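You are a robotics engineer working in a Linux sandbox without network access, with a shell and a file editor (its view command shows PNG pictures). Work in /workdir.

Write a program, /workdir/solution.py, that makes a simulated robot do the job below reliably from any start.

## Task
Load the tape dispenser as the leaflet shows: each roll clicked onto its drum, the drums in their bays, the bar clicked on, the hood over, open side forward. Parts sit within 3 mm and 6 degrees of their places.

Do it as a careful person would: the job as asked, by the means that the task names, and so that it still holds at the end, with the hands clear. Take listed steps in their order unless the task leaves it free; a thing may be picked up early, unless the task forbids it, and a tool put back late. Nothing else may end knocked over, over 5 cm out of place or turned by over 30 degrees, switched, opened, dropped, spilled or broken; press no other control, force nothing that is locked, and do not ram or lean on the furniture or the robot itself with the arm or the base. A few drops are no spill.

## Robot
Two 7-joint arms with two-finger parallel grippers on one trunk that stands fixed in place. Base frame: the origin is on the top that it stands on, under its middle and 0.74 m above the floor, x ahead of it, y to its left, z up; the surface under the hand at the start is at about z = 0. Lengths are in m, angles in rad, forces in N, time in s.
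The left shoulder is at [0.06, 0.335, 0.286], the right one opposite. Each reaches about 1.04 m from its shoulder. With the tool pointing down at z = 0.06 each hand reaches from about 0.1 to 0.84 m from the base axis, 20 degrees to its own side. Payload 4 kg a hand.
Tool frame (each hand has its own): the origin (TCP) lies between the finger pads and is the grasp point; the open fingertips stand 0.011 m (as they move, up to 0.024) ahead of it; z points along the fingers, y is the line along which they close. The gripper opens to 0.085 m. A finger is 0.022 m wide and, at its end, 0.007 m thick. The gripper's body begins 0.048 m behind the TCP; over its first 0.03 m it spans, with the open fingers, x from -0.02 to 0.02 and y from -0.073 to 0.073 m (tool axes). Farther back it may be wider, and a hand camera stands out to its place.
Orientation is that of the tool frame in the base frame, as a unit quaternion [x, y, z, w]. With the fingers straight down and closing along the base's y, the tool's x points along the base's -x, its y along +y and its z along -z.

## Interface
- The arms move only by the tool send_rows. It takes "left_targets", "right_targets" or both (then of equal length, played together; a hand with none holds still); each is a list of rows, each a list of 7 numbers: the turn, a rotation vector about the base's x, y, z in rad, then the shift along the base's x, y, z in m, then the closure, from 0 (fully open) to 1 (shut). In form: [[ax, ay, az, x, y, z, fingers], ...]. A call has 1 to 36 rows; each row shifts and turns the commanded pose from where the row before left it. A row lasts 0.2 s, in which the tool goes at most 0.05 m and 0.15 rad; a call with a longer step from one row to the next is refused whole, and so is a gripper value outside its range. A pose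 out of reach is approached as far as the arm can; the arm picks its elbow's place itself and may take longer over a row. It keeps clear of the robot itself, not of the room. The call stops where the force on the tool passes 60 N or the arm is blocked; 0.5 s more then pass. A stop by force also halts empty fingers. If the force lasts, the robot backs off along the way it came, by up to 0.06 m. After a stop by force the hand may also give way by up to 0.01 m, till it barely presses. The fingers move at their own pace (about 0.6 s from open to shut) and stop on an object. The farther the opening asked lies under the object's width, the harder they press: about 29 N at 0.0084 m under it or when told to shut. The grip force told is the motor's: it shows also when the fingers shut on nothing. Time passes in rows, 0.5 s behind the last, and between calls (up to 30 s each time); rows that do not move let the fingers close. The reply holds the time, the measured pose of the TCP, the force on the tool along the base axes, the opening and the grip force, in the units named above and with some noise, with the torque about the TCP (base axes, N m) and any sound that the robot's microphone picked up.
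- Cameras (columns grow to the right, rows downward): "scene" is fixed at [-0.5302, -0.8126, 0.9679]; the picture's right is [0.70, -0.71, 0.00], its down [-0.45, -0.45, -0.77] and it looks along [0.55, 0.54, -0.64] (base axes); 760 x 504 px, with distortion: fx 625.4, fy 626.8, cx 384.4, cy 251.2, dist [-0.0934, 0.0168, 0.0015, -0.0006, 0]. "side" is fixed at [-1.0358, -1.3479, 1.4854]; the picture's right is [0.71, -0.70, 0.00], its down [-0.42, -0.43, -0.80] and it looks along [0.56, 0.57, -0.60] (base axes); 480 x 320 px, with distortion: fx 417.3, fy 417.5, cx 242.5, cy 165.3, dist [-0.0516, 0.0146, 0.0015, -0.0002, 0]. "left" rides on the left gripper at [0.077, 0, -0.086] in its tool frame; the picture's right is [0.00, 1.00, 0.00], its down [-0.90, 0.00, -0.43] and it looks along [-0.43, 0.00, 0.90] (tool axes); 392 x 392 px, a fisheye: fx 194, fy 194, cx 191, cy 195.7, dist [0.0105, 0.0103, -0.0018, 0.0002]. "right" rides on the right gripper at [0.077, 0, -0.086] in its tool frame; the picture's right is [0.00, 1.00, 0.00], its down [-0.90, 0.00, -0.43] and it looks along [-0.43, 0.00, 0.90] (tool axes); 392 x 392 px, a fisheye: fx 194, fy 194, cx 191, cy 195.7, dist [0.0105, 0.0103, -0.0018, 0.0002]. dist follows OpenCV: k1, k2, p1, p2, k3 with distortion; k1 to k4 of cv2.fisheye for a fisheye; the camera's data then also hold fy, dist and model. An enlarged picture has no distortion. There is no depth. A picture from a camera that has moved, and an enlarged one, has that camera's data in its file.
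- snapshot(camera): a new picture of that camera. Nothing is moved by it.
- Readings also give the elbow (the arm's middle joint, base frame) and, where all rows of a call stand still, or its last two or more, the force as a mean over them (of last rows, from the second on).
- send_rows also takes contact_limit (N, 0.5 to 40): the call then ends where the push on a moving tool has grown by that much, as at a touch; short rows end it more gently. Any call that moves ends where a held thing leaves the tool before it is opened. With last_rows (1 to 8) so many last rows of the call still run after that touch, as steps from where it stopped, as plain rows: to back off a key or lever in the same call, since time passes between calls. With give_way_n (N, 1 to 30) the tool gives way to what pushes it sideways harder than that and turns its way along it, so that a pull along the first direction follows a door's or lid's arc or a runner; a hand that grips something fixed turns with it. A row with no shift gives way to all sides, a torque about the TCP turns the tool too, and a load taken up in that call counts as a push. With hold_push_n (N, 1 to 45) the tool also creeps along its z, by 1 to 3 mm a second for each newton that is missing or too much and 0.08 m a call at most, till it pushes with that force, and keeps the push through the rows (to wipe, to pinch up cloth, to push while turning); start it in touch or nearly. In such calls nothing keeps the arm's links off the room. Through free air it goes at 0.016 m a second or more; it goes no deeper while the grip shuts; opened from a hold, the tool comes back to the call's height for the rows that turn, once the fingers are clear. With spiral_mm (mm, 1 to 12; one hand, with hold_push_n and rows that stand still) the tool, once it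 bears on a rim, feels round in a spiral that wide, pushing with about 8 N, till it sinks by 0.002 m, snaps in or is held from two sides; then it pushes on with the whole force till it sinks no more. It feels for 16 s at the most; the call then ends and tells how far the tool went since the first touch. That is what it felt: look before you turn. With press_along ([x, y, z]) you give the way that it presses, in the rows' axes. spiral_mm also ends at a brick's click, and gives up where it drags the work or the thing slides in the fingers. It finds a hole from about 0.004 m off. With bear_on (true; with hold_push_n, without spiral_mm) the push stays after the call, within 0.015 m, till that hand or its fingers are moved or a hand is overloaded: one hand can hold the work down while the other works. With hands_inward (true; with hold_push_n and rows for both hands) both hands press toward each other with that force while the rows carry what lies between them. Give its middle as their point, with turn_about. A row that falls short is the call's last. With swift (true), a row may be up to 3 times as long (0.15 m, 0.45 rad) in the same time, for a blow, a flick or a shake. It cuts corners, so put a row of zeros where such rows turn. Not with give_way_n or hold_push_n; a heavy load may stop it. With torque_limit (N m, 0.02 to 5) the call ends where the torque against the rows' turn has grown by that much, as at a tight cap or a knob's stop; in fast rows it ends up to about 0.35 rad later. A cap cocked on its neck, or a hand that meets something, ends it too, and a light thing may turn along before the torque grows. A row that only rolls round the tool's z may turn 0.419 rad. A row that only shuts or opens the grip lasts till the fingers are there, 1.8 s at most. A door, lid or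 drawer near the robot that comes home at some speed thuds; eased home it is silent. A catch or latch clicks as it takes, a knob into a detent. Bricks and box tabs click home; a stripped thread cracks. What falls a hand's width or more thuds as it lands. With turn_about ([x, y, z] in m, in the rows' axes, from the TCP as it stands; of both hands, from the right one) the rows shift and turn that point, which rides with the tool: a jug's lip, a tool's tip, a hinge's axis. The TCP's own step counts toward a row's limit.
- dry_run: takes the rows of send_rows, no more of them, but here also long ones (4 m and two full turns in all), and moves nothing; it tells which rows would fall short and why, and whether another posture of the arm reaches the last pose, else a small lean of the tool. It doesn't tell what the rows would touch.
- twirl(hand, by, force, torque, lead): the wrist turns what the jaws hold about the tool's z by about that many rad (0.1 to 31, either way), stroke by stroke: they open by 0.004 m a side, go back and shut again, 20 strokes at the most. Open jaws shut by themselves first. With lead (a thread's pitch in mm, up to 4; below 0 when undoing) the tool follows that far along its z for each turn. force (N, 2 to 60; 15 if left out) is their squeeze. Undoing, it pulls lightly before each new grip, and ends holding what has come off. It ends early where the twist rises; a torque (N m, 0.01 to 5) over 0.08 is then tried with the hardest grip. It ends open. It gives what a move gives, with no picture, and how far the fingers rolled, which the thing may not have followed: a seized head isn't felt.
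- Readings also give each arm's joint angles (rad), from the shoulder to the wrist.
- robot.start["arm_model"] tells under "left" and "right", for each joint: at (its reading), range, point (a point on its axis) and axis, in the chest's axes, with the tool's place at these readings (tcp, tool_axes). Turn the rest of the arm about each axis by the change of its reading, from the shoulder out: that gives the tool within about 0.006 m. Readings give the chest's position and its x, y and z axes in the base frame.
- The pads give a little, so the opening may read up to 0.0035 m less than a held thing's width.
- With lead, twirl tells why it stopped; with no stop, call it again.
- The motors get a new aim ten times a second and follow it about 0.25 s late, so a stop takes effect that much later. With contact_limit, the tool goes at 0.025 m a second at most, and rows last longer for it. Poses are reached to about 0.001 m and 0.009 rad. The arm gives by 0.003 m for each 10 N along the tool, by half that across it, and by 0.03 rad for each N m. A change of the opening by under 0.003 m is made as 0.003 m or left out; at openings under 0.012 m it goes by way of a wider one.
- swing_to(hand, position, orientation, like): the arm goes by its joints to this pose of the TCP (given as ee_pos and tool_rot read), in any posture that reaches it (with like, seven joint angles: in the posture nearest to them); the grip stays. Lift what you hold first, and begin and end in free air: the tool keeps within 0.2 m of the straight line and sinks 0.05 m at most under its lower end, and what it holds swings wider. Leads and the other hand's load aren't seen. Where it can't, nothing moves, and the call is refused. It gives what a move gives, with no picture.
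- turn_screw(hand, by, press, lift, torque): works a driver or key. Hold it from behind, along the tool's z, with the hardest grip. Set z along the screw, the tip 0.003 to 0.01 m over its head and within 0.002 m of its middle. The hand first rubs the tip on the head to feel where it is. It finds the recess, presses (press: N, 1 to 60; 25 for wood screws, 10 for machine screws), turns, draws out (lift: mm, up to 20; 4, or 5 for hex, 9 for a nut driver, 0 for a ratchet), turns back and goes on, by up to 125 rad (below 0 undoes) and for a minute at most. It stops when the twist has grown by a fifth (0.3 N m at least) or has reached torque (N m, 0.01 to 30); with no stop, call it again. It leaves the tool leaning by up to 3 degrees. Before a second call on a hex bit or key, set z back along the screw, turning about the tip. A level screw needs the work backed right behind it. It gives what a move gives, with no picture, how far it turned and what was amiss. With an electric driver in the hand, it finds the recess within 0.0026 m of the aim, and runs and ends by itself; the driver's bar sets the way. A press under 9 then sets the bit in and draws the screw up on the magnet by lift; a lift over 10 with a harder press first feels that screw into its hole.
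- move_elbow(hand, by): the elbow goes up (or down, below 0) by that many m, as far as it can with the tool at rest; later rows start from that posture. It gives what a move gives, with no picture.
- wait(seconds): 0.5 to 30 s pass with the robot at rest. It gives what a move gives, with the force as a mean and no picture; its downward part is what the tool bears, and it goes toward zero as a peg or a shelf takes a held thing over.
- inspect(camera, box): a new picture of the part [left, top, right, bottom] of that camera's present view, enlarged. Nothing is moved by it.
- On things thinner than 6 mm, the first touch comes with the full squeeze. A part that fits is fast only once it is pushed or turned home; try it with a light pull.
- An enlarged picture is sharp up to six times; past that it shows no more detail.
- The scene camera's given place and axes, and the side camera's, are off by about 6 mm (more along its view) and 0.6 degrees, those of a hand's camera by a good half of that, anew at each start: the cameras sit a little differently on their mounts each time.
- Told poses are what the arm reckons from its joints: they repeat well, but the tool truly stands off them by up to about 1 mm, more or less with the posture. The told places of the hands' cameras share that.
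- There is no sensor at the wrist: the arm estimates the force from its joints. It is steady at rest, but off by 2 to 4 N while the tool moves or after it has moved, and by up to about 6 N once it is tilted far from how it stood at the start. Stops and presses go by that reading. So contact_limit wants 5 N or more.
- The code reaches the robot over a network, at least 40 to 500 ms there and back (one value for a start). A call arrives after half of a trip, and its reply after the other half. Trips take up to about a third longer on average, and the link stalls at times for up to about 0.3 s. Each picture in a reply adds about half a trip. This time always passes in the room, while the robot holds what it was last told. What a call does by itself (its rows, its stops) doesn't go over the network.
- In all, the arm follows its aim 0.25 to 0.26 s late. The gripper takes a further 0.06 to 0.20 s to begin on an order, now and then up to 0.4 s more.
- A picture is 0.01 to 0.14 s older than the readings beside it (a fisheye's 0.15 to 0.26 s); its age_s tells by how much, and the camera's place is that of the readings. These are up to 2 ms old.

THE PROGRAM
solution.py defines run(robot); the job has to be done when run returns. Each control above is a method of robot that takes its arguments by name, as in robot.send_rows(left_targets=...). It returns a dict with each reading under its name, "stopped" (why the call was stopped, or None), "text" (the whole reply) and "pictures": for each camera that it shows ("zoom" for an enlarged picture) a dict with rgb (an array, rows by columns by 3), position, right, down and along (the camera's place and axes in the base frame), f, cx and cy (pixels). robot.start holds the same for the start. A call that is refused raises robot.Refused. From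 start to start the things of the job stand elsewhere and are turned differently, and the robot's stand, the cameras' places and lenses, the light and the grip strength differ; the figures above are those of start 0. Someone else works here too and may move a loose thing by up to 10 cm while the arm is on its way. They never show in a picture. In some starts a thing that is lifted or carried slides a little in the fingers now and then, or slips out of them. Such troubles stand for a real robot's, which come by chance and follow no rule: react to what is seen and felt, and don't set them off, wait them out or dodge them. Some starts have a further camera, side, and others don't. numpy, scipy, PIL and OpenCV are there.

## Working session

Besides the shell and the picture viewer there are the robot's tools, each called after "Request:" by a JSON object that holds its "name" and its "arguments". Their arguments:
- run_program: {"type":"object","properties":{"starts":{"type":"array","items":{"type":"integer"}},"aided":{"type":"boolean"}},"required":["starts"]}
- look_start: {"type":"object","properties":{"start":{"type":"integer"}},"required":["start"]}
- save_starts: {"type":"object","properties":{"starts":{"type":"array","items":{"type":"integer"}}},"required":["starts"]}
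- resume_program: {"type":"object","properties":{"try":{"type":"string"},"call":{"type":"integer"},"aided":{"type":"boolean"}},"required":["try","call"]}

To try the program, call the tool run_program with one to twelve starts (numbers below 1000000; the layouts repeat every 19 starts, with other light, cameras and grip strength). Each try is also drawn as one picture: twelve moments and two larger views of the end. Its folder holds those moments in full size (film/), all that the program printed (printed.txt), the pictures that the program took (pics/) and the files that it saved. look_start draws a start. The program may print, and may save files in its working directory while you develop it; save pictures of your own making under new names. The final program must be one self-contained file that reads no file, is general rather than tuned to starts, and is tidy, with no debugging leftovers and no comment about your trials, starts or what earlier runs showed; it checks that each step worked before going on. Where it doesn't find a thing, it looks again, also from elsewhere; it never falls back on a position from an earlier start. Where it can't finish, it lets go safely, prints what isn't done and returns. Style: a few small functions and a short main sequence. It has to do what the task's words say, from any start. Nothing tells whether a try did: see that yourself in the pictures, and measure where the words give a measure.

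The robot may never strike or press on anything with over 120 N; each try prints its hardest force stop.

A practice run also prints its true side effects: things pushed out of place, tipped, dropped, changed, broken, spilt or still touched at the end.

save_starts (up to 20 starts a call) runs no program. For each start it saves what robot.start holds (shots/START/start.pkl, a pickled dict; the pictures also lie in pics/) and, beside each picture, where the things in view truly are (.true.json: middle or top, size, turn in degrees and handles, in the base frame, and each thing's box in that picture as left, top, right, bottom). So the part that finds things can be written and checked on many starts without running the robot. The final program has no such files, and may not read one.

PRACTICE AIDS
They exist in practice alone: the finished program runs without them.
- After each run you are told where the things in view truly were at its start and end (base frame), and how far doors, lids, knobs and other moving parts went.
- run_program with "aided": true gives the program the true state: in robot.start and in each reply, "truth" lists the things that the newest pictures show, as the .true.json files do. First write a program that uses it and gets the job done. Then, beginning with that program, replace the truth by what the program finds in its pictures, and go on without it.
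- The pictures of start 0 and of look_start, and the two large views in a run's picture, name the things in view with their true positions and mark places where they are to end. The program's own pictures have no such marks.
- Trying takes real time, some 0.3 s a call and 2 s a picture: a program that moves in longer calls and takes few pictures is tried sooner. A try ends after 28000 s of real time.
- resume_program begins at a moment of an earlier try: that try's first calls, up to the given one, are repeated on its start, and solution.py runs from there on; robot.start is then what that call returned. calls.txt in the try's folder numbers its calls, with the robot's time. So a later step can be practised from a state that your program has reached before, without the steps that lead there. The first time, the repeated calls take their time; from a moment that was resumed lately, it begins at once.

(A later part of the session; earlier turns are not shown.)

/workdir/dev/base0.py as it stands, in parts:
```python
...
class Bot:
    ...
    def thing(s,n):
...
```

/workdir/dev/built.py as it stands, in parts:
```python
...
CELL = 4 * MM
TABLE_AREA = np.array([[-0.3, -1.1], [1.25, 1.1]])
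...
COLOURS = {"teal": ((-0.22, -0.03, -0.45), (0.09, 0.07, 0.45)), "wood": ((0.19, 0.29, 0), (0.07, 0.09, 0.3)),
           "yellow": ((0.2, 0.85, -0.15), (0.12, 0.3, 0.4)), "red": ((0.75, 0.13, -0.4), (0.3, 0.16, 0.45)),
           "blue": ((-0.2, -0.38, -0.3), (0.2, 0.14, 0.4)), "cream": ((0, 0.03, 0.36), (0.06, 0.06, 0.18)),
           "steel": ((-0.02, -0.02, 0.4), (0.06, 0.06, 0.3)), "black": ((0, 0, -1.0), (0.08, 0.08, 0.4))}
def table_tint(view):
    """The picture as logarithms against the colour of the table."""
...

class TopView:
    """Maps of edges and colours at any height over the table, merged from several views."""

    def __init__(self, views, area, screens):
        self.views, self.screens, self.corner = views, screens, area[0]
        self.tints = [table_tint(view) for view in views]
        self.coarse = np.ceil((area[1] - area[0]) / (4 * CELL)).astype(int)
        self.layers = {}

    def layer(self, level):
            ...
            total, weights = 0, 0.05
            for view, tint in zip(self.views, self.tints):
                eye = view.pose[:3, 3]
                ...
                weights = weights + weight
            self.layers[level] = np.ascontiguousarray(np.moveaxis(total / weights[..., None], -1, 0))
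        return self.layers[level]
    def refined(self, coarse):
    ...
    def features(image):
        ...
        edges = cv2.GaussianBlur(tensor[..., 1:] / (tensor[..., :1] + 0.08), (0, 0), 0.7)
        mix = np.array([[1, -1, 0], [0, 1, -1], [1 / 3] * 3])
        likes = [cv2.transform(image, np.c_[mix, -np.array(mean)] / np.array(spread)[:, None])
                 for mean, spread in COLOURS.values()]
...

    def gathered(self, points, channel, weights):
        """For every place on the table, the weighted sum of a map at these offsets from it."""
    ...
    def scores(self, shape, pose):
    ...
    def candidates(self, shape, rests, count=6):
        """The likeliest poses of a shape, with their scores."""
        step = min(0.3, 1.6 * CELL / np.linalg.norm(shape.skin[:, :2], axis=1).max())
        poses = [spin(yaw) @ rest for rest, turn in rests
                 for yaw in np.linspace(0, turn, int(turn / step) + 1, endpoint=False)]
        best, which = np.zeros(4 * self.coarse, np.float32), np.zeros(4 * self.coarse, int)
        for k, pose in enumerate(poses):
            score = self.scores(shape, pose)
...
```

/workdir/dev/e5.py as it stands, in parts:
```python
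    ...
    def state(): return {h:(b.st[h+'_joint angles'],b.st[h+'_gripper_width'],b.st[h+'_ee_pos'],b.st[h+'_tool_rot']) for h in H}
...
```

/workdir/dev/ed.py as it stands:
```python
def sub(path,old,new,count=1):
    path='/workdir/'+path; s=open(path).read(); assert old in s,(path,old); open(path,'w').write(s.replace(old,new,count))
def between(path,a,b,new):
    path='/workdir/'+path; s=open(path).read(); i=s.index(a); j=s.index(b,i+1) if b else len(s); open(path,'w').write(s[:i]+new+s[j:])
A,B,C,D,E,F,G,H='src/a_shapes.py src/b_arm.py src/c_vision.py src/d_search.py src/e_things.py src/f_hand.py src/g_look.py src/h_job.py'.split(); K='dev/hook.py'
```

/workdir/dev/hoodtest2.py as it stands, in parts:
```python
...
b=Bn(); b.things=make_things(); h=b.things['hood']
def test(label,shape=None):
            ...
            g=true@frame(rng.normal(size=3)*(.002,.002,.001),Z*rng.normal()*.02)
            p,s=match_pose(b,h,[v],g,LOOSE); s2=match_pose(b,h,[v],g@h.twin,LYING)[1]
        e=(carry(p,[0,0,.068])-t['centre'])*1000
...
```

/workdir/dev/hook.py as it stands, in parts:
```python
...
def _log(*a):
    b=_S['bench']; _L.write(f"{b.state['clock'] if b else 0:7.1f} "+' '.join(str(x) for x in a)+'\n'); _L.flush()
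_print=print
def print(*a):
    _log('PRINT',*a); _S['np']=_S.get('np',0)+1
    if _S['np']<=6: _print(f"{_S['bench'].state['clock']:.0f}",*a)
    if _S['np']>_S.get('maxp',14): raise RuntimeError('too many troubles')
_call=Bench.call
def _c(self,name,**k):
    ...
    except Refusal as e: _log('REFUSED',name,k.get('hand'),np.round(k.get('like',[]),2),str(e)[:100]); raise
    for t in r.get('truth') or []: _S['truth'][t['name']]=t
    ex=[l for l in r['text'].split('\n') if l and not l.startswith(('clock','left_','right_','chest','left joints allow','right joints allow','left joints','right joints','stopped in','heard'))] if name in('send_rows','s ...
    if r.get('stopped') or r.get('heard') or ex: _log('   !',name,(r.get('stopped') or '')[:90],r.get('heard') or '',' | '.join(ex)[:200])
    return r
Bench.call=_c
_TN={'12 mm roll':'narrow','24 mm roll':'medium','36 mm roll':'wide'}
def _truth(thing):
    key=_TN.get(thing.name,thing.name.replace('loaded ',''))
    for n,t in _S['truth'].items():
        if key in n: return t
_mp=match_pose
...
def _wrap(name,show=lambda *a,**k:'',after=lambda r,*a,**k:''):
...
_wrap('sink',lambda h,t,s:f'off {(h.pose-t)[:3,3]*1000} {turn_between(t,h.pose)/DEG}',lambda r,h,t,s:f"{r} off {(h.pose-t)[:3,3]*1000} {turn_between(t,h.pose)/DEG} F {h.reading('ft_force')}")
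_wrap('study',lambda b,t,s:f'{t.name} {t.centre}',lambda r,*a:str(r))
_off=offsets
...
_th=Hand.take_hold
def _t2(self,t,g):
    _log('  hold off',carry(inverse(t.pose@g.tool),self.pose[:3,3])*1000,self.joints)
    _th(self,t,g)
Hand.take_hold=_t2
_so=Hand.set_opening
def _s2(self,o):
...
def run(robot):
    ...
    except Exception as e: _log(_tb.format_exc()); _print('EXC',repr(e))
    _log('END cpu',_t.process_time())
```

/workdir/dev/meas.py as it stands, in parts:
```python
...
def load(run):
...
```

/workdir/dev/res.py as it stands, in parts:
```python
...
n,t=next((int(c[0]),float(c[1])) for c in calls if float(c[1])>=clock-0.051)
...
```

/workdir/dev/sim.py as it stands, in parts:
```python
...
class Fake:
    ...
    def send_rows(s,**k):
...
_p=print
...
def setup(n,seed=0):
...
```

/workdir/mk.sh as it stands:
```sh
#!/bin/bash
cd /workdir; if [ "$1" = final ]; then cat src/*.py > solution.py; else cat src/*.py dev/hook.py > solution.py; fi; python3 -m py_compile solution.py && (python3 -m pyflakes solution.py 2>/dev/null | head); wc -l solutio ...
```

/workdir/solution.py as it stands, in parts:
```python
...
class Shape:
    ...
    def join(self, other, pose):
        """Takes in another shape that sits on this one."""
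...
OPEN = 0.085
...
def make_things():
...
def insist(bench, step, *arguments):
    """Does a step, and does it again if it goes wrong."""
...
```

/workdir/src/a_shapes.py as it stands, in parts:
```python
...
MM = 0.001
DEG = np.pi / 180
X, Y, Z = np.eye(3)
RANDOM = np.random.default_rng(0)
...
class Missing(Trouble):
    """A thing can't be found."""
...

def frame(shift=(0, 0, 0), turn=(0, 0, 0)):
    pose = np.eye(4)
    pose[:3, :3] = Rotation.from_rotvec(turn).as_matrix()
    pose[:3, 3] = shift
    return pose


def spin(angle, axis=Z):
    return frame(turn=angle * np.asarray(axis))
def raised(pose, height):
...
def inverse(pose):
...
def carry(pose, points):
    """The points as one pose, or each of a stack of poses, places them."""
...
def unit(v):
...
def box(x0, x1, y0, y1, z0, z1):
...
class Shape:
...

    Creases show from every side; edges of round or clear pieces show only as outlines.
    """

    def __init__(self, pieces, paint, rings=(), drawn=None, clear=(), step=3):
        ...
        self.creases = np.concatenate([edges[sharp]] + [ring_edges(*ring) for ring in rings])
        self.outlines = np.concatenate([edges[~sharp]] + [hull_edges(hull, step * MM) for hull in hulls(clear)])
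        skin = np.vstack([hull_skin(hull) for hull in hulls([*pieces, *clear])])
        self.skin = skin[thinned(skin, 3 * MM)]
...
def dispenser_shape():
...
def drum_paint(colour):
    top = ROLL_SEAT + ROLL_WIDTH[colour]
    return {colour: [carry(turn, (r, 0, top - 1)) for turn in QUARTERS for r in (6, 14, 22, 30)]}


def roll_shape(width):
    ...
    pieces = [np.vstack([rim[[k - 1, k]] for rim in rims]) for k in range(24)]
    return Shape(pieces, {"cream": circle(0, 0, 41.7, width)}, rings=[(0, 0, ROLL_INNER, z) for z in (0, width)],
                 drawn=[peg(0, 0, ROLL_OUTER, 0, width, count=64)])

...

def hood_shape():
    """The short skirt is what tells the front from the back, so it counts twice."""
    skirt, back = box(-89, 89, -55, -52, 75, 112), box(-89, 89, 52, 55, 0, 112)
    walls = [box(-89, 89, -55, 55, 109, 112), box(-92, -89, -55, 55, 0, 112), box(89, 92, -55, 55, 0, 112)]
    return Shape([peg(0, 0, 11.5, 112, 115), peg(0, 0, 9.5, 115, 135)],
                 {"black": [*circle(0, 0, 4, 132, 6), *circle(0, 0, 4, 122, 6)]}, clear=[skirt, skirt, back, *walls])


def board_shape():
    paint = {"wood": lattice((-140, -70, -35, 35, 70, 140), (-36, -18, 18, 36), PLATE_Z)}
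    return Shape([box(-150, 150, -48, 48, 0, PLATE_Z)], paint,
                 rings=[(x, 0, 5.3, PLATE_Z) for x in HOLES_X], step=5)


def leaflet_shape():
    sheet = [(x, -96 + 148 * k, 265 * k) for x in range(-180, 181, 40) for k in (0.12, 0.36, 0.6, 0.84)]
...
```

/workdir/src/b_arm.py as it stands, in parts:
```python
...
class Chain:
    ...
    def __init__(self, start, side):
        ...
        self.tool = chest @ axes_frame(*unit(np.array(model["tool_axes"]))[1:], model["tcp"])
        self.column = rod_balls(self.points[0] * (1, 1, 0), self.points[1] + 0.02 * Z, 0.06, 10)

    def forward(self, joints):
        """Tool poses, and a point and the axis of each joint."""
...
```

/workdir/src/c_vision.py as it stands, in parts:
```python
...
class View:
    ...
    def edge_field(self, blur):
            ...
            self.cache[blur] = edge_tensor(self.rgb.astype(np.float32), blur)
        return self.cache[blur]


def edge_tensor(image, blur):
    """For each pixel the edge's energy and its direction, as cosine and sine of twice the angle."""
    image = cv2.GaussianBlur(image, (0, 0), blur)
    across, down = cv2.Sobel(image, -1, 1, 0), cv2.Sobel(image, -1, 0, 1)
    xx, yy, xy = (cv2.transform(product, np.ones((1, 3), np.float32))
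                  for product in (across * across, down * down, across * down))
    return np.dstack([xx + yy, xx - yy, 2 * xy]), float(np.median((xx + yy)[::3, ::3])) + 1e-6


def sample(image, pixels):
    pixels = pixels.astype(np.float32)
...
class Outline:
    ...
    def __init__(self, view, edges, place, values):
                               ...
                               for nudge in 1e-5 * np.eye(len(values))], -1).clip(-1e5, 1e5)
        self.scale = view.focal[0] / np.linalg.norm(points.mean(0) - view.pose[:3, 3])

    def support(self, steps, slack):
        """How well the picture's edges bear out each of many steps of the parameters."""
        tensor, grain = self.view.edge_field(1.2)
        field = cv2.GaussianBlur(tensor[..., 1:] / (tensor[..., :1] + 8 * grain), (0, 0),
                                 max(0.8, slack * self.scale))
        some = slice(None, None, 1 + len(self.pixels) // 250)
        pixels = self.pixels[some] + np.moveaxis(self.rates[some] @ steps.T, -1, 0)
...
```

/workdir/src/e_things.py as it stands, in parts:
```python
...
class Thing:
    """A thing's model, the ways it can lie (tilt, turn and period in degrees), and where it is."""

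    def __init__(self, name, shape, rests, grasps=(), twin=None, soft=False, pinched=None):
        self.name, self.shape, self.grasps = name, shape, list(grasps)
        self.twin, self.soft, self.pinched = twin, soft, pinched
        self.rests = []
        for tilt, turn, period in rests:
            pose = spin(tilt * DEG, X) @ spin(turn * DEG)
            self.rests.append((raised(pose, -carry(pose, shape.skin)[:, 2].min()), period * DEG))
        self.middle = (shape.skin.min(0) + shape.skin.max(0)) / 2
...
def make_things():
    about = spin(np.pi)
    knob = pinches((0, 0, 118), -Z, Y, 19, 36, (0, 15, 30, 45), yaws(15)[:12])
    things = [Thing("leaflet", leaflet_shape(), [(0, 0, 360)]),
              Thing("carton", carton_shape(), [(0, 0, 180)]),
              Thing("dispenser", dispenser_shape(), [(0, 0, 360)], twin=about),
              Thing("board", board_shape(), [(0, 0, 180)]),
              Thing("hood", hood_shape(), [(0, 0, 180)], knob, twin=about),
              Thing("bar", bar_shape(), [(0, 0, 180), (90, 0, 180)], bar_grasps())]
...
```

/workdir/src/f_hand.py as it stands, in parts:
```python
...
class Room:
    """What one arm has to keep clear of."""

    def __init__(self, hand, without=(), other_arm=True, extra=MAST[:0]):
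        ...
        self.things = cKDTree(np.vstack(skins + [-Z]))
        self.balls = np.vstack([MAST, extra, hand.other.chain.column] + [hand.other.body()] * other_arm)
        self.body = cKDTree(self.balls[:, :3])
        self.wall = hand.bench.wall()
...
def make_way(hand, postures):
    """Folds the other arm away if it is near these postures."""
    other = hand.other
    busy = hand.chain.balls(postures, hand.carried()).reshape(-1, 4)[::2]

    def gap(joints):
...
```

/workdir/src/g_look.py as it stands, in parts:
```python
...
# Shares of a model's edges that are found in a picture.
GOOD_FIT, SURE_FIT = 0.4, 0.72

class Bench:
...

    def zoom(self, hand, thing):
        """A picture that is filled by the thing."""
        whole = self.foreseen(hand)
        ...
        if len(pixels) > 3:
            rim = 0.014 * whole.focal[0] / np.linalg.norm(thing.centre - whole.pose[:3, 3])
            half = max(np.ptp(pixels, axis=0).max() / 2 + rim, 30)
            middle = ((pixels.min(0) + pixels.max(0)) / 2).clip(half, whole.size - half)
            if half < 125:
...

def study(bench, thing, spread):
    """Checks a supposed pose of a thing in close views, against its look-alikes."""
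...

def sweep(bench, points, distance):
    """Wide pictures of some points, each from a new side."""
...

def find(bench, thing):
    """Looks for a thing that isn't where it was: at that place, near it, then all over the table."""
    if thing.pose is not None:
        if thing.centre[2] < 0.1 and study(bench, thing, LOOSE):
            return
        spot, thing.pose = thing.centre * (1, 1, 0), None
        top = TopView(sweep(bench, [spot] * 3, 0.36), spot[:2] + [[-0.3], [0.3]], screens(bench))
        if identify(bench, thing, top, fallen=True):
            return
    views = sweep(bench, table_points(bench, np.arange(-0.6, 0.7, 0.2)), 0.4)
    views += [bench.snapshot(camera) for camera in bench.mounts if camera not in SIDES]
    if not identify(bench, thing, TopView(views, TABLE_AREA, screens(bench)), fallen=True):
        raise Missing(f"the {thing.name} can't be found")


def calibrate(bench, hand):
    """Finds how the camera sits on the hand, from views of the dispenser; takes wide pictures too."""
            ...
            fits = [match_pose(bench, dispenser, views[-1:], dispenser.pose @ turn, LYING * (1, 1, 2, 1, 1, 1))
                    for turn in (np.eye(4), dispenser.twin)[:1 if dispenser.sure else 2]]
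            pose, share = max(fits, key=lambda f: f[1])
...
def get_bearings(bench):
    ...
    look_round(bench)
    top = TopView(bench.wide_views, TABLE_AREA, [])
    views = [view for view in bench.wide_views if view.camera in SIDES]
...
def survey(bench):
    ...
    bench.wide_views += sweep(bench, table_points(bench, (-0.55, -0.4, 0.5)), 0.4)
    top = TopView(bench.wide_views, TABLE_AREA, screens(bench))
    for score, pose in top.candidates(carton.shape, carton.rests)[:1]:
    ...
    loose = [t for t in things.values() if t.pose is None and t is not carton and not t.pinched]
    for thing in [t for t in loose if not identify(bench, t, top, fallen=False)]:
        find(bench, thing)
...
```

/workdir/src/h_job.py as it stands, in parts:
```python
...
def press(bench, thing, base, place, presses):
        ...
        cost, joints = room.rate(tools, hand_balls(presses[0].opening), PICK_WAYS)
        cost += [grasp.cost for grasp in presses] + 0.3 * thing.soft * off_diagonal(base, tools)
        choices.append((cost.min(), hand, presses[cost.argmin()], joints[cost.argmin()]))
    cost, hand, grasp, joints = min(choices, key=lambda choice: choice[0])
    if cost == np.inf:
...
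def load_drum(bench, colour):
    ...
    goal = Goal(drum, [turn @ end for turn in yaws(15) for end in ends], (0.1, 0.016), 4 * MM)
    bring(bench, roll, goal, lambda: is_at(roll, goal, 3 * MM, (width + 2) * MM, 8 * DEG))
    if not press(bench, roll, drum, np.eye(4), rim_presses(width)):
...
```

```bash
cd /workdir; cp -r src /tmp/src_023; python3 - <<'E'
exec(open('/workdir/dev/ed.py').read())
# ---- shapes
sub(A,'''def frame(shift=(0, 0, 0), turn=(0, 0, 0)):
    pose = np.eye(4)
    pose[:3, :3] = Rotation.from_rotvec(turn).as_matrix()
    pose[:3, 3] = shift
    return pose
''','''def frame(shift=(0, 0, 0), turn=(0, 0, 0)):
    """A pose, or a stack of them, from a shift and a rotation vector."""
    shift, turn = np.broadcast_arrays(shift, turn)
    pose = np.zeros((*shift.shape[:-1], 4, 4)) + np.eye(4)
    pose[..., :3, :3] = Rotation.from_rotvec(np.array(turn, float)).as_matrix()
    pose[..., :3, 3] = shift
    return pose
''')
sub(A,'''    Creases show from every side; edges of round or clear pieces show only as outlines.
''','''    Creases show from every side; edges of round pieces show only as outlines.
    Clear pieces take up room but hide nothing.
''')
sub(A,'''        self.outlines = np.concatenate([edges[~sharp]] + [hull_edges(hull, step * MM) for hull in hulls(clear)])
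''','''        self.outlines = edges[~sharp]
''')
between(A,'def hood_shape():','def board_shape():','''def hood_shape():
    """Of the clear sheets, only the lid's edges show reliably."""
    knob = [peg(0, 0, 11.5, 112, 115), peg(0, 0, 9.5, 115, 135)]
    walls = [box(-92, 92, -55, 55, 0, 112)]
    lid = [box(x, x + length, -55, 55, 111.9, 112) for x, length in ((-92, 184), (-89, 178))]
    return Shape(knob, {"black": [*circle(0, 0, 4, 132, 6), *circle(0, 0, 4, 122, 6)]},
                 drawn=knob + lid, clear=walls, step=8)


def skirt_shape():
    """The lower edge of the short sheet over the hood's open side."""
    return Shape([box(-89, 89, -52.1, -52, 75, 75.1)], {}, drawn=[box(-89, 89, -52.1, -52, 75, 75.1)], step=12)


''')
sub(A,'''    top = ROLL_SEAT + ROLL_WIDTH[colour]
    return {colour: [carry(turn, (r, 0, top - 1)) for turn in QUARTERS for r in (6, 14, 22, 30)]}
''','''    top = ROLL_SEAT + ROLL_WIDTH[colour]
    spoke = [(r, 0, top - 1) for r in (6, 14, 22, 30)] + [(r, 0, ROLL_SEAT - 1) for r in (22, 38)] + [(0, 0, top + 8)]
    return {colour: [carry(turn, point) for turn in QUARTERS for point in spoke]}
''')
sub(A,'''    return Shape(pieces, {"cream": circle(0, 0, 41.7, width)}, rings=[(0, 0, ROLL_INNER, z) for z in (0, width)],
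''','''    paint = {"cream": [*circle(0, 0, 41.7, width, 16), *circle(0, 0, 42.5, 0.15 * width, 16)]}
    return Shape(pieces, paint, rings=[(0, 0, ROLL_INNER, z) for z in (0, width)],
''')
# ---- arm
sub(B,'''        self.column = rod_balls(self.points[0] * (1, 1, 0), self.points[1] + 0.02 * Z, 0.06, 10)
''','''        self.column = rod_balls(self.points[0] * (1, 1, 0), self.points[1] + 0.02 * Z, 0.06, 10)
        self.folded = rod_balls(self.points[1], self.points[1] + 0.3 * Z, 0.085, 6)
''')
sub(F,'''        self.balls = np.vstack([MAST, extra, hand.other.chain.column] + [hand.other.body()] * other_arm)
''','''        other = hand.other
        self.balls = np.vstack([MAST, extra, other.chain.column, other.body() if other_arm else other.chain.folded])
''')
sub(F,'''    """What one arm has to keep clear of."""''','''    """What one arm has to keep clear of: with the other arm as it stands, or else folded away."""''')
# ---- vision
sub(C,'''        return self.cache[blur]


def edge_tensor''','''        return self.cache[blur]

    def edge_pull(self, width):
        """The directions of the picture's edges, smeared over so many pixels."""
        tensor, grain = self.edge_field(1.2)
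        return cv2.GaussianBlur(tensor[..., 1:] / (tensor[..., :1] + 8 * grain), (0, 0), max(0.8, width))

    def scale(self, point):
        """Pixels for each metre at a point."""
        return self.focal[0] / np.linalg.norm(point - self.pose[:3, 3])


def edge_tensor''')
sub(C,'''        self.scale = view.focal[0] / np.linalg.norm(points.mean(0) - view.pose[:3, 3])
''','''        self.scale = view.scale(points.mean(0))
''')
sub(C,'''        tensor, grain = self.view.edge_field(1.2)
        field = cv2.GaussianBlur(tensor[..., 1:] / (tensor[..., :1] + 8 * grain), (0, 0),
                                 max(0.8, slack * self.scale))
''','''        field = self.view.edge_pull(slack * self.scale)
''')
# ---- search
sub(D,'''class TopView:
    """Maps of edges and colours at any height over the table, merged from several views."""

    def __init__(self, views, area, screens):
        self.views, self.screens, self.corner = views, screens, area[0]
        self.tints = [table_tint(view) for view in views]
''','''def likeness(tint, colour):
    mean, spread = map(np.array, COLOURS[colour])
    mix = np.array([[1, -1, 0], [0, 1, -1], [1 / 3] * 3])
    off = cv2.transform(tint, np.c_[mix, -mean] / spread[:, None])
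    return cv2.exp(cv2.transform(off * off, np.full((1, 3), -0.5)))


def unclaimed(view, points):
    """An image that is 0 where these points lie, and 1 elsewhere."""
    pixels = view.project(points).round().astype(int)
    columns, rows = pixels[np.all((pixels >= 0) & (pixels < view.size), 1)].T
    image = np.ones(view.size[::-1], np.float32)
    image[rows, columns] = 0
    return cv2.erode(image, np.ones((5, 5)))


class TopView:
    """Maps of edges and colours at any height over the table, merged from several views.

    Parts of the pictures that show known things, given by points on them, are left out.
    """

    def __init__(self, views, area, known):
        self.views, self.corner = views, area[0]
        self.tints = [table_tint(view) for view in views]
        self.masks = [unclaimed(view, known) for view in views]
''')
between(D,'            for view, tint in zip(self.views, self.tints):','            self.layers[level] =','''            for view, tint, mask in zip(self.views, self.tints, self.masks):
                rays = view.pose[:3, 3] - points
                blur = np.linalg.norm(rays, axis=1) / view.focal[0] / unit(rays)[:, 2].clip(0.05) ** 0.5
                weight = view.shows(points) / (1 + (blur / CELL) ** 4) * (1 if view.camera in SIDES else 0.25)
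                pixels = self.refined(view.project(points))
                weight = self.refined(cv2.erode(weight.reshape(self.coarse), None)) * sample(mask, pixels)
                total = total + weight[..., None] * self.features(sample(tint, pixels))
                weights = weights + weight
''')
between(D,'        mix = np.array([[1, -1, 0], [0, 1, -1], [1 / 3] * 3])\n        likes','    def gathered','''        return cv2.merge([edges] + [likeness(image, colour) for colour in COLOURS])

''')
between(D,'''        """The likeliest poses of a shape, with their scores."""''','''        best, which = ''','''        """The likeliest poses of a shape, with their scores."""
        step = min(0.3, 1.6 * CELL / np.linalg.norm(shape.skin[:, :2], axis=1).max())
        poses = [spin(yaw) @ rest for rest, turn in rests
                 for yaw in np.linspace(0, turn, int(turn / step) + 1, endpoint=False)]
        poses = [frame(-carry(pose, shape.skin.mean(0)) * (1, 1, 0)) @ pose for pose in poses]
''')
open(D,'a').write('''
def resemblance(shape, view, tint, poses, slack):
    """For each of many poses, how well a shape's edges and colours suit a view, given some slack."""
    width = slack * view.scale(carry(poses, shape.skin.mean(0)).mean(0))
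    edges = shape.creases[RANDOM.choice(len(shape.creases), 90)]
    pixels = view.project(carry(poses, edges[:, 0]))
    along = unit(view.project(carry(poses, edges[:, 0] + MM * edges[:, 1])) - pixels)
    outline = -np.sum(sample(view.edge_pull(width), pixels) * doubled(along), -1).mean(1)
    tones = [sample(cv2.GaussianBlur(likeness(tint, colour), (0, 0), width), view.project(carry(poses, points))).mean(1)
             for colour, points in shape.paint.items()]
    return np.log(outline.clip(0) + 0.05) + np.mean(np.log(np.array(tones) + 0.05), 0)


def rummage(shape, views, poses):
    """Lets many rough poses of a shape creep to what the views show, and gives the few best."""
    tints, middle = [table_tint(view) for view in views], frame(shape.skin.mean(0))
    size = np.linalg.norm(shape.skin - middle[:3, 3], axis=1).max()
    for kept, slack in ((600, 5), (300, 5), (200, 4), (120, 3.5), (80, 3), (50, 2.5), (30, 2), (16, 1.5), (8, 1)):
        steps = RANDOM.normal(size=(2, len(poses), max(1, 3000 // len(poses)), 3)) * slack * MM
        steps[:, :, 0] = 0
        tried = poses[:, None] @ middle @ frame(steps[0], 1.5 * steps[1] / size) @ inverse(middle)
        merit = sum(resemblance(shape, view, tint, tried.reshape(-1, 4, 4), slack * MM)
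                    for view, tint in zip(views, tints)).reshape(len(poses), -1)
        best = np.argsort(-merit.max(1))[:kept]
        poses = tried[best, merit.argmax(1)[best]]
    return poses

''')
sub(A,'''    pose[..., :3, :3] = Rotation.from_rotvec(np.array(turn, float)).as_matrix()
''','''    pose[..., :3, :3] = Rotation.from_rotvec(np.array(turn, float).reshape(-1, 3)).as_matrix().reshape(*turn.shape, 3)
''')
# ---- things
sub(E,'''    """A thing's model, the ways it can lie (tilt, turn and period in degrees), and where it is."""

    def __init__(self, name, shape, rests, grasps=(), twin=None, soft=False, pinched=None):
        self.name, self.shape, self.grasps = name, shape, list(grasps)
        self.twin, self.soft, self.pinched = twin, soft, pinched
''','''    """A thing's model, the ways it can lie (tilt, turn and period in degrees), and where it is.

    Its mark is a shape that tells its front from its back; pinched is its shape in a hard grip.
    """

    def __init__(self, name, shape, rests, grasps=(), mark=None, soft=False, pinched=None):
        self.name, self.shape, self.grasps = name, shape, list(grasps)
        self.mark, self.soft, self.pinched = mark, soft, pinched
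''')
sub(E,'''    about = spin(np.pi)
''','''    dispenser = dispenser_shape()
''')
sub(E,'''Thing("dispenser", dispenser_shape(), [(0, 0, 360)], twin=about)''','''Thing("dispenser", dispenser, [(0, 0, 360)], mark=dispenser)''')
sub(E,'''knob, twin=about)''','''knob, mark=skirt_shape())''')
# ---- look
sub(G,'''    def zoom(self, hand, thing):
        """A picture that is filled by the thing."""''','''    def zoom(self, hand, thing, rim=0.014):
        """A picture that is filled by the thing and a rim around it."""''')
sub(G,'''            rim = 0.014 * whole.focal[0] / np.linalg.norm(thing.centre - whole.pose[:3, 3])
            half = max(np.ptp(pixels, axis=0).max() / 2 + rim, 30)
''','''            half = max(np.ptp(pixels, axis=0).max() / 2 + rim * whole.scale(thing.centre), 30)
''')
between(G,'def study(bench, thing, spread):','def sweep(','''def judge(bench, thing, views, spread):
    """The pose and share of a fit, and by how much it beats the thing turned about or its look-alikes."""
    pose, share = match_pose(bench, thing, views, thing.pose, spread)
    if thing.mark:
        poses = pose, match_pose(bench, thing, views, pose @ spin(np.pi), spread)[0]
        marks = [match_pose(bench, thing, views, pose, KNOWN / 2, shape=thing.mark)[1] for pose in poses]
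        pose, share = match_pose(bench, thing, views, poses[np.argmax(marks)], KNOWN)
        return pose, share, np.ptp(marks) / 2
    rivals = [match_pose(bench, thing, views, thing.pose, spread, shape=other.shape)[1]
              for other in bench.things.values() if other.soft and thing.soft and other is not thing]
    return pose, share, share - max(rivals, default=0)


def study(bench, thing, spread, views=None):
    """Checks a supposed pose of a thing in close views; tells whether it is there."""
    views = views or [bench.zoom(hand, thing) for hand in bench.hands if in_sight(bench, hand, thing)]
    for _ in range(5):
        if len(views) > bool(thing.mark):
            pose, share, lead = judge(bench, thing, views, spread)
            if share > (FAIR_FIT if len(views) > 1 else SURE_FIT) and lead > 0.1 / len(views):
                thing.pose, thing.sure = pose, True
                return True
            if len(views) > 1 and (share < GOOD_FIT * min(1, 0.3 * len(views)) or lead < -0.03):
                break
        if hand := go_look(bench, thing.centre, 0.27, views, thing):
            views.append(bench.zoom(hand, thing))
    return False


def examine(bench, thing):
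    """Looks from three sides for a thing that lies near its supposed place, whichever way up."""
    views = []
    for _ in range(3):
        if hand := go_look(bench, thing.centre, 0.27, views, thing):
            views.append(bench.zoom(hand, thing, 0.04))
    count = 3000
    rests = np.array([rest for rest, _ in thing.rests])[RANDOM.integers(len(thing.rests), size=count)]
    poses = frame(0 * Z, RANDOM.uniform(0, 7, (count, 1)) * Z) @ rests
    shifts = (thing.centre - carry(poses, thing.middle)) * (1, 1, 0) + RANDOM.normal(size=(count, 3)) * (0.012, 0.012, 0)
    if thing.grasps:
        poses[::2, :3, :3] = Rotation.random(count // 2, RANDOM).as_matrix()
        shifts[::2] = thing.centre - carry(poses[::2], thing.middle) + RANDOM.normal(size=(count // 2, 3)) * 0.014
    poses[:, :3, 3] += shifts
    if len(views) > 1:
        guesses = [thing.pose, *rummage(thing.shape, views, poses)]
        thing.pose = max((match_pose(bench, thing, views, pose, LOOSE) for pose in guesses), key=lambda f: f[1])[0]
    return study(bench, thing, LOOSE, views)


def identify(bench, thing, top, heights=()):
    """Tries the likeliest places of a thing in a top view: upright, or fallen onto one of some heights."""
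    taken = [other.centre for other in bench.things.values()
             if other.sure and other is not thing and other.grasps and other.soft == thing.soft]
    rests = [(raised(rest, height), turn) for height in heights for rest, turn in thing.rests]
    found = [(score, pose) for score, pose in top.candidates(thing.shape, rests or thing.rests[:1])
             if all(np.linalg.norm(carry(pose, thing.middle) - centre) > 0.025 for centre in taken)]
    for score, thing.pose in found[:3]:
        if score > 0.3 * found[0][0] and (examine(bench, thing) if heights else study(bench, thing, LYING)):
            return True
    thing.pose = None
    return False


def known_points(bench):
    """Points on the known things, but for those on which others may lie."""
    known = [t for t in bench.things.values() if t.pose is not None and t.name not in ("dispenser", "board", "hood")]
    return np.vstack([carry(thing.pose, thing.shape.skin) for thing in known] + [-Z])


''')
between(G,'def find(bench, thing):','def calibrate(','''def find(bench, thing):
    """Looks for a thing that isn't where it was: at that place, near it, then all over the table."""
    if thing.pose is not None:
        if thing.centre[2] < 0.1 and study(bench, thing, LOOSE):
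            return
        spot, thing.pose = thing.centre * (1, 1, 0), None
        top = TopView(sweep(bench, [spot] * 4, 0.36), spot[:2] + [[-0.3], [0.3]], known_points(bench))
        if identify(bench, thing, top, (0, 0.016, 0.04, 0.07) if thing.grasps else (0,)):
            return
    views = sweep(bench, table_points(bench, np.arange(-0.6, 0.7, 0.2)), 0.4)
    views += [bench.snapshot(camera) for camera in bench.mounts if camera not in SIDES]
    if not identify(bench, thing, TopView(views, TABLE_AREA, known_points(bench)), (0, 0.016)):
        raise Missing(f"the {thing.name} can't be found")


''')
sub(G,'GOOD_FIT, SURE_FIT = 0.4, 0.72','GOOD_FIT, FAIR_FIT, SURE_FIT = 0.4, 0.5, 0.72')
sub(G,'for turn in (np.eye(4), dispenser.twin)[:1 if dispenser.sure else 2]]','for turn in QUARTERS[:1 if dispenser.sure else 3:2]]')
sub(G,'top = TopView(bench.wide_views, TABLE_AREA, [])','top = TopView(bench.wide_views, TABLE_AREA, -Z[None])')
sub(G,'top = TopView(bench.wide_views, TABLE_AREA, screens(bench))','top = TopView(bench.wide_views, TABLE_AREA, known_points(bench))')
sub(G,'if not identify(bench, t, top, fallen=False)]','if not identify(bench, t, top)]')
# ---- job
sub(H,'is_at(roll, goal, 3 * MM, (width + 2) * MM, 8 * DEG))','is_at(roll, goal, 4 * MM, (width + 2) * MM, 24 * DEG))')
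sub(H,'''        cost += [grasp.cost for grasp in presses] + 0.3 * thing.soft * off_diagonal(base, tools)
''','''        cost += [grasp.cost for grasp in presses] + 0.3 * thing.soft * off_diagonal(base, tools)
        cost += 15 * thing.soft * np.abs(tools[:, :2, 1] @ np.cross(Z, thing.pose[:3, 2])[:2])
''')
sub(K,"_wrap('study',lambda b,t,s:f'{t.name} {t.centre}',lambda r,*a:str(r))","_wrap('study',lambda b,t,*a:f'{t.name} {t.centre}',lambda r,*a:str(r)); _wrap('examine',lambda b,t:f'{t.name} {t.centre}'); _wrap('judge',lambda *a:'',lambda r,*a:f'{r[1]:.2f} {r[2]:.2f}')")
E
./mk.sh; cat > dev/body.py <<'E'
def body(b):
    roll,drum=b.things['24 mm roll'],b.things['red drum']; roll.sure=True
    locate(b,b.hands[0],roll,LOOSE,TUMBLED)
    print(press(b,roll,drum,np.eye(4),rim_presses(24)))
E
python3 dev/res.py 023_start8 415.3 dev/body.py; sed -i 's/for n,p in x\[.things.\].items(): b.things\[n\].pose=p/&/; s/g@h.twin/g@spin(np.pi)/' dev/hoodtest2.py; OMP_NUM_THREADS=1 python3 dev/hoodtest2.py
```

```text
1977 solution.py
023_start8 call 234 at 415.4
now table 52 share/lead/xy/z/tilt [0.61 0.68 0.78 0.86 0.9 ] [-0.15 -0.06  0.    0.04  0.06] [0.01 0.43 1.21 2.05 2.99] [-4.8  -2.76 -1.69 -0.1   0.37] [0.04 0.22 0.62 1.31 3.93]
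now held 34 share/lead/xy/z/tilt [0.55 0.62 0.8  0.84 0.85] [0.55 0.62 0.8  0.84 0.85] [0.36 0.6  1.11 1.78 2.39] [-1.72 -1.25  0.04  0.77  1.62] [0.04 0.32 0.79 1.03 1.65]
```

Request:
{"name": "resume_program", "arguments": {"try": "023_start8", "call": 234, "aided": true}}

```text
start 8: the program ran to its end; ended at 431 s after 10 calls; force stops 0; side effects: none; picture: runs/024_start8/film.png
truly, at the start (base frame, m): bench tape dispenser middle [0.321, -0.28, 0.042], turned 176.0 degrees; yellow drum middle [0.396, 0.127, 0.023], turned -90.0 degrees; red drum middle [0.397, 0.025, 0.029], turned -90.0 degrees; blue drum middle [0.397, -0.077, 0.035], turned -90.0 degrees; clear dust hood middle [0.369, -0.561, 0.068], turned -5.0 degrees; narrow tape roll middle [0.121, 0.1, 0.006], turned -51.0 degrees; medium tape roll middle [0.238, -0.073, 0.012], turned 120.0 degrees; wide tape roll middle [0.157, -0.468, 0.018], turned 29.0 degrees; tape rest bar middle [0.172, -0.734, 0.006], turned -130.0 degrees; loading board middle [0.397, 0.025, 0.007], turned -90.0 degrees; sealed tape carton middle [0.61, 0.23, 0.055], turned -84.0 degrees; leaflet middle [0.598, -0.307, 0.133], turned -89.0 degrees
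truly, at the end (base frame, m): bench tape dispenser middle [0.321, -0.28, 0.042], turned 176.0 degrees; yellow drum middle [0.379, -0.301, 0.07], turned -94.0 degrees; red drum middle [0.402, 0.016, 0.029], turned -97.0 degrees; blue drum middle [0.4, -0.085, 0.035], turned -90.0 degrees; clear dust hood middle [0.369, -0.561, 0.068], turned -5.0 degrees; narrow tape roll middle [0.379, -0.301, 0.07], turned 86.0 degrees; medium tape roll middle [0.402, 0.016, 0.029], turned 79.0 degrees; wide tape roll middle [0.157, -0.468, 0.018], turned 29.0 degrees; tape rest bar middle [0.172, -0.734, 0.006], turned -130.0 degrees; loading board middle [0.402, 0.017, 0.007], turned -91.0 degrees; leaflet middle [0.598, -0.307, 0.133], turned -89.0 degrees; sealed tape carton middle [0.61, 0.23, 0.055], turned -84.0 degrees
431 True
```

```bash
cd /workdir; python3 - <<'E'
exec(open('/workdir/dev/ed.py').read())
sub(K,'''    for t in r.get('truth') or []: _S['truth'][t['name']]=t
    ex=''','''    for t in r.get('truth') or []:
        o=_S['truth'].get(t['name']); _S['truth'][t['name']]=t
        if o and 'centre' in t and any(w in t['name'] for w in('board','dispenser','leaflet','carton')) and np.linalg.norm(np.subtract(t['centre'],o['centre']))>.0018: _log('  MOVED',t['name'],(np.subtract(t['centre'],o['centre']))*1000)
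    for h in self.hands:
        if h.load and not h.other.load and _S.get('drop',{}).get(h.load.name) is not None and name!='inspect':
            _S['drop'][h.load.name]-=1
            if _S['drop'][h.load.name]<0:
                _S['drop'][h.load.name]=None; _log('DROP',h.load.name,h.load.centre,f'{np.degrees(np.arccos(h.load.pose[2,2])):.0f}deg')
                self.state.update(self.robot.send_rows(**{h.side+'_targets':[[0]*6+[1-min(OPEN,h.opening+.014)/OPEN]]*3+[[0]*6+[1-h.asked/OPEN]]*4}))
    ex=''')
sub(K,'''    _th(self,t,g)
Hand''','''    _th(self,t,g)
    if _DROP and t.name not in _S.setdefault('drop',{}) and _R.uniform()<_DROP(t): _S['drop'][t.name]=int(_R.integers(2,8))
Hand''')
sub(K,"_print=print\n","_print=print; _R=np.random.default_rng(); _DROP=None\n#DROP\n")
sub(K,"_S.get('maxp',14)","(24 if _DROP else 14)")
sub(K,"if _S['np']<=6:","if _S['np']<=(0 if _DROP else 4):")
sub(K,"    _log('END cpu'","    _print('troubles',_S.get('np',0))\n    _log('END cpu'")
E
cat > mk.sh <<'E'
#!/bin/bash
cd /workdir; if [ "$1" = final ]; then cat src/*.py > solution.py; else cat src/*.py dev/hook.py > solution.py; fi
if [ "$1" = drop ]; then sed -i "s/^#DROP/_DROP=lambda t: $2/" solution.py; fi
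python3 -m py_compile solution.py && (python3 -m pyflakes solution.py 2>/dev/null | head); wc -l solution.py
E
cat > dev/fallen.py <<'E'
"""fallen.py STARTS: offline planning for things that lie in each of their rests"""
import sys; _a=sys.argv; sys.argv=['x']; __name__='x'
exec(open('/workdir/dev/sim.py').read())
for n in eval(_a[1]):
    rng=np.random.default_rng(n); col=list(ROLL_WIDTH)[n%3]; w=ROLL_WIDTH[col]
    for name,step in ((f'{col} drum',(stand_in_board,None)),(f'{w} mm roll',(load_drum,col)),(f'loaded {col} drum',(fill_bay,col)),('bar',(fit_bar,))):
        if len(_a)>2 and not any(k in name for k in _a[2:]): continue
        for k in range(len(make_things()[name].rests) if 0 else 9):
            LOG=[]; b=setup(n); t=b.things[name]
            if k>=len(t.rests): break
            if k==0 and 'loaded' not in name: continue
            if 'loaded' in name:
                for x in(f'{col} drum',f'{w} mm roll'): b.things[x].pose=None; b.things[x].sure=False
            tree=cKDTree(np.vstack([carry(o.pose,o.shape.skin)[:,:2] for o in b.things.values() if o.pose is not None and o is not t]+[circle(x,y,.05,0)[:,:2] for x,y in((.06,.335),(.06,-.335),(0,0))]))
            while True:
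                p=b.things['leaflet'].pose@frame((rng.uniform(-.4,.4),rng.uniform(-.5,-.15),0),Z*rng.uniform(0,7))@t.rests[k][0]
                if tree.query(carry(p,t.shape.skin)[:,:2])[0].min()>.01: break
            t.pose,t.sure=p,True; t0=time.time()
            try: insist(b,step[0],*((t,w) if step[0] is stand_in_board else step[1:])); res='OK'
            except (Trouble,RuntimeError) as e: res='FAIL '+str(e)
            out=[x for i,x in enumerate(LOG) if not(x.startswith('!!') and x in LOG[:i])]
            _p(n,name,f'{np.degrees(np.arccos(p[2,2])):.0f}',t.centre[:2]*0+p[:2,3],res,f'{time.time()-t0:.0f}s',' '.join(out)[:170],flush=True)
E
./mk.sh drop 0.45; export OMP_NUM_THREADS=1 OPENBLAS_NUM_THREADS=1; (timeout 2400 python3 dev/fallen.py "[0,1,2,4,8,9]" > /tmp/fallen.txt 2>&1 &)
```

```text
1988 solution.py
```

Request:
{"name": "run_program", "arguments": {"starts": [13,14,16,17], "aided": true}}

```text
start 13: the program ran to its end; ended at 1256 s after 661 calls; force stops 0; side effects: none; picture: runs/025_start13/film.png
truly, at the start (base frame, m): bench tape dispenser middle [0.225, 0.008, 0.042], turned 8.0 degrees; yellow drum middle [0.37, 0.411, 0.023], turned -93.0 degrees; red drum middle [0.406, 0.057, 0.025], turned 16.0 degrees; blue drum middle [0.358, 0.207, 0.035], turned -93.0 degrees; clear dust hood middle [0.448, -0.298, 0.068], turned -86.0 degrees; narrow tape roll middle [0.199, 0.349, 0.006], turned 144.0 degrees; medium tape roll middle [0.12, 0.185, 0.012], turned -64.0 degrees; wide tape roll middle [0.321, -0.264, 0.018], turned -95.0 degrees; tape rest bar middle [0.211, -0.413, 0.006], turned 121.0 degrees; leaflet middle [0.603, 0.036, 0.133], turned -87.0 degrees
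truly, at the end (base frame, m): bench tape dispenser middle [0.225, 0.008, 0.042], turned 8.0 degrees; yellow drum middle [0.164, 0.016, 0.07], turned -82.0 degrees; red drum middle [0.211, 0.023, 0.07], turned 98.0 degrees; blue drum middle [0.27, 0.031, 0.07], turned 97.0 degrees; clear dust hood middle [0.448, -0.298, 0.068], turned -86.0 degrees; narrow tape roll middle [0.164, 0.016, 0.07], turned 98.0 degrees; medium tape roll middle [0.211, 0.023, 0.07], turned 98.0 degrees; wide tape roll middle [0.27, 0.031, 0.07], turned -83.0 degrees; tape rest bar middle [0.235, -0.061, 0.058], turned 8.0 degrees; leaflet middle [0.603, 0.036, 0.133], turned -87.0 degrees; loading board middle [0.364, 0.309, 0.007], turned -93.0 degrees
troubles 19

start 14: the program ran to its end; ended at 2633 s after 1045 calls; force stops 0; side effects: none; picture: runs/025_start14/film.png
truly, at the start (base frame, m): bench tape dispenser middle [0.37, -0.01, 0.042], turned -86.0 degrees; yellow drum middle [0.377, 0.415, 0.023], turned -82.0 degrees; red drum middle [0.391, 0.314, 0.029], turned -82.0 degrees; blue drum middle [0.214, 0.11, 0.031], turned -118.0 degrees; clear dust hood middle [0.419, -0.241, 0.068], turned 96.0 degrees; narrow tape roll middle [0.19, 0.393, 0.006], turned -79.0 degrees; medium tape roll middle [0.014, 0.199, 0.012], turned -1.0 degrees; wide tape roll middle [0.181, -0.051, 0.018], turned 49.0 degrees; tape rest bar middle [0.267, -0.501, 0.006], turned 93.0 degrees; leaflet middle [0.603, -0.012, 0.133], turned -88.0 degrees; loading board middle [0.391, 0.314, 0.007], turned -82.0 degrees
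truly, at the end (base frame, m): bench tape dispenser middle [0.37, -0.01, 0.042], turned -86.0 degrees; yellow drum middle [0.381, 0.051, 0.07], turned -176.0 degrees; red drum middle [0.385, 0.004, 0.07], turned -176.0 degrees; blue drum middle [0.39, -0.057, 0.07], turned -176.0 degrees; clear dust hood middle [0.388, -0.008, 0.085], turned -84.0 degrees; narrow tape roll middle [0.381, 0.051, 0.07], turned -176.0 degrees; medium tape roll middle [0.385, 0.004, 0.07], turned -176.0 degrees; wide tape roll middle [0.39, -0.057, 0.07], turned -176.0 degrees; tape rest bar middle [0.3, -0.015, 0.058], turned 94.0 degrees
troubles 14

start 16: the program ran to its end; ended at 1017 s after 452 calls; force stops 0; side effects: feed drum medium on the floor; picture: runs/025_start16/film.png
truly, at the start (base frame, m): bench tape dispenser middle [0.298, -0.282, 0.042], turned 28.0 degrees; yellow drum middle [0.35, 0.166, 0.023], turned -89.0 degrees; red drum middle [0.351, 0.064, 0.029], turned -89.0 degrees; blue drum middle [0.478, 0.052, 0.031], turned -55.0 degrees; clear dust hood middle [0.351, -0.492, 0.068], turned -8.0 degrees; narrow tape roll middle [0.187, 0.093, 0.006], turned -23.0 degrees; medium tape roll middle [0.181, -0.042, 0.012], turned -176.0 degrees; wide tape roll middle [0.155, -0.556, 0.018], turned 163.0 degrees; tape rest bar middle [0.32, -0.741, 0.006], turned -112.0 degrees; leaflet middle [0.594, -0.228, 0.133], turned -86.0 degrees; loading board middle [0.351, 0.064, 0.007], turned -89.0 degrees
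truly, at the end (base frame, m): bench tape dispenser middle [0.298, -0.282, 0.042], turned 28.0 degrees; yellow drum middle [0.238, -0.296, 0.07], turned 118.0 degrees; blue drum middle [0.478, 0.052, 0.031], turned -55.0 degrees; clear dust hood middle [0.351, -0.492, 0.068], turned -8.0 degrees; narrow tape roll middle [0.238, -0.296, 0.07], turned 118.0 degrees; medium tape roll middle [0.162, -0.079, 0.012], turned 144.0 degrees; wide tape roll middle [0.155, -0.556, 0.018], turned 163.0 degrees; tape rest bar middle [0.32, -0.741, 0.006], turned -112.0 degrees; sealed tape carton middle [0.61, 0.28, 0.055], turned -84.0 degrees
troubles 5

start 17: the program ran to its end; ended at 1446 s after 650 calls; force stops 0; side effects: none; picture: runs/025_start17/film.png
truly, at the start (base frame, m): bench tape dispenser middle [0.244, 0.115, 0.042], turned -93.0 degrees; yellow drum middle [0.544, 0.384, 0.019], turned 14.0 degrees; red drum middle [0.355, 0.39, 0.029], turned -90.0 degrees; blue drum middle [0.355, 0.288, 0.035], turned -90.0 degrees; clear dust hood middle [0.348, -0.125, 0.068], turned -93.0 degrees; narrow tape roll middle [0.076, 0.474, 0.006], turned 33.0 degrees; medium tape roll middle [0.207, 0.325, 0.012], turned 37.0 degrees; wide tape roll middle [0.359, -0.347, 0.018], turned -17.0 degrees; tape rest bar middle [0.16, -0.216, 0.006], turned 1.0 degrees; leaflet middle [0.548, 0.096, 0.133], turned -88.0 degrees; loading board middle [0.355, 0.39, 0.007], turned -90.0 degrees; sealed tape carton middle [0.61, 0.63, 0.055], turned -84.0 degrees
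truly, at the end (base frame, m): bench tape dispenser middle [0.244, 0.116, 0.042], turned -93.0 degrees; yellow drum middle [0.262, 0.174, 0.07], turned -3.0 degrees; red drum middle [0.26, 0.127, 0.07], turned -2.0 degrees; blue drum middle [0.258, 0.066, 0.07], turned 178.0 degrees; clear dust hood middle [0.348, -0.125, 0.068], turned -93.0 degrees; narrow tape roll middle [0.262, 0.174, 0.07], turned 177.0 degrees; medium tape roll middle [0.26, 0.127, 0.07], turned -2.0 degrees; wide tape roll middle [0.258, 0.066, 0.07], turned 178.0 degrees; tape rest bar middle [0.174, 0.119, 0.058], turned -92.0 degrees; loading board middle [0.355, 0.39, 0.007], turned -90.0 degrees; leaflet middle [0.548, 0.096, 0.133], turned -88.0 degrees
troubles 8
```

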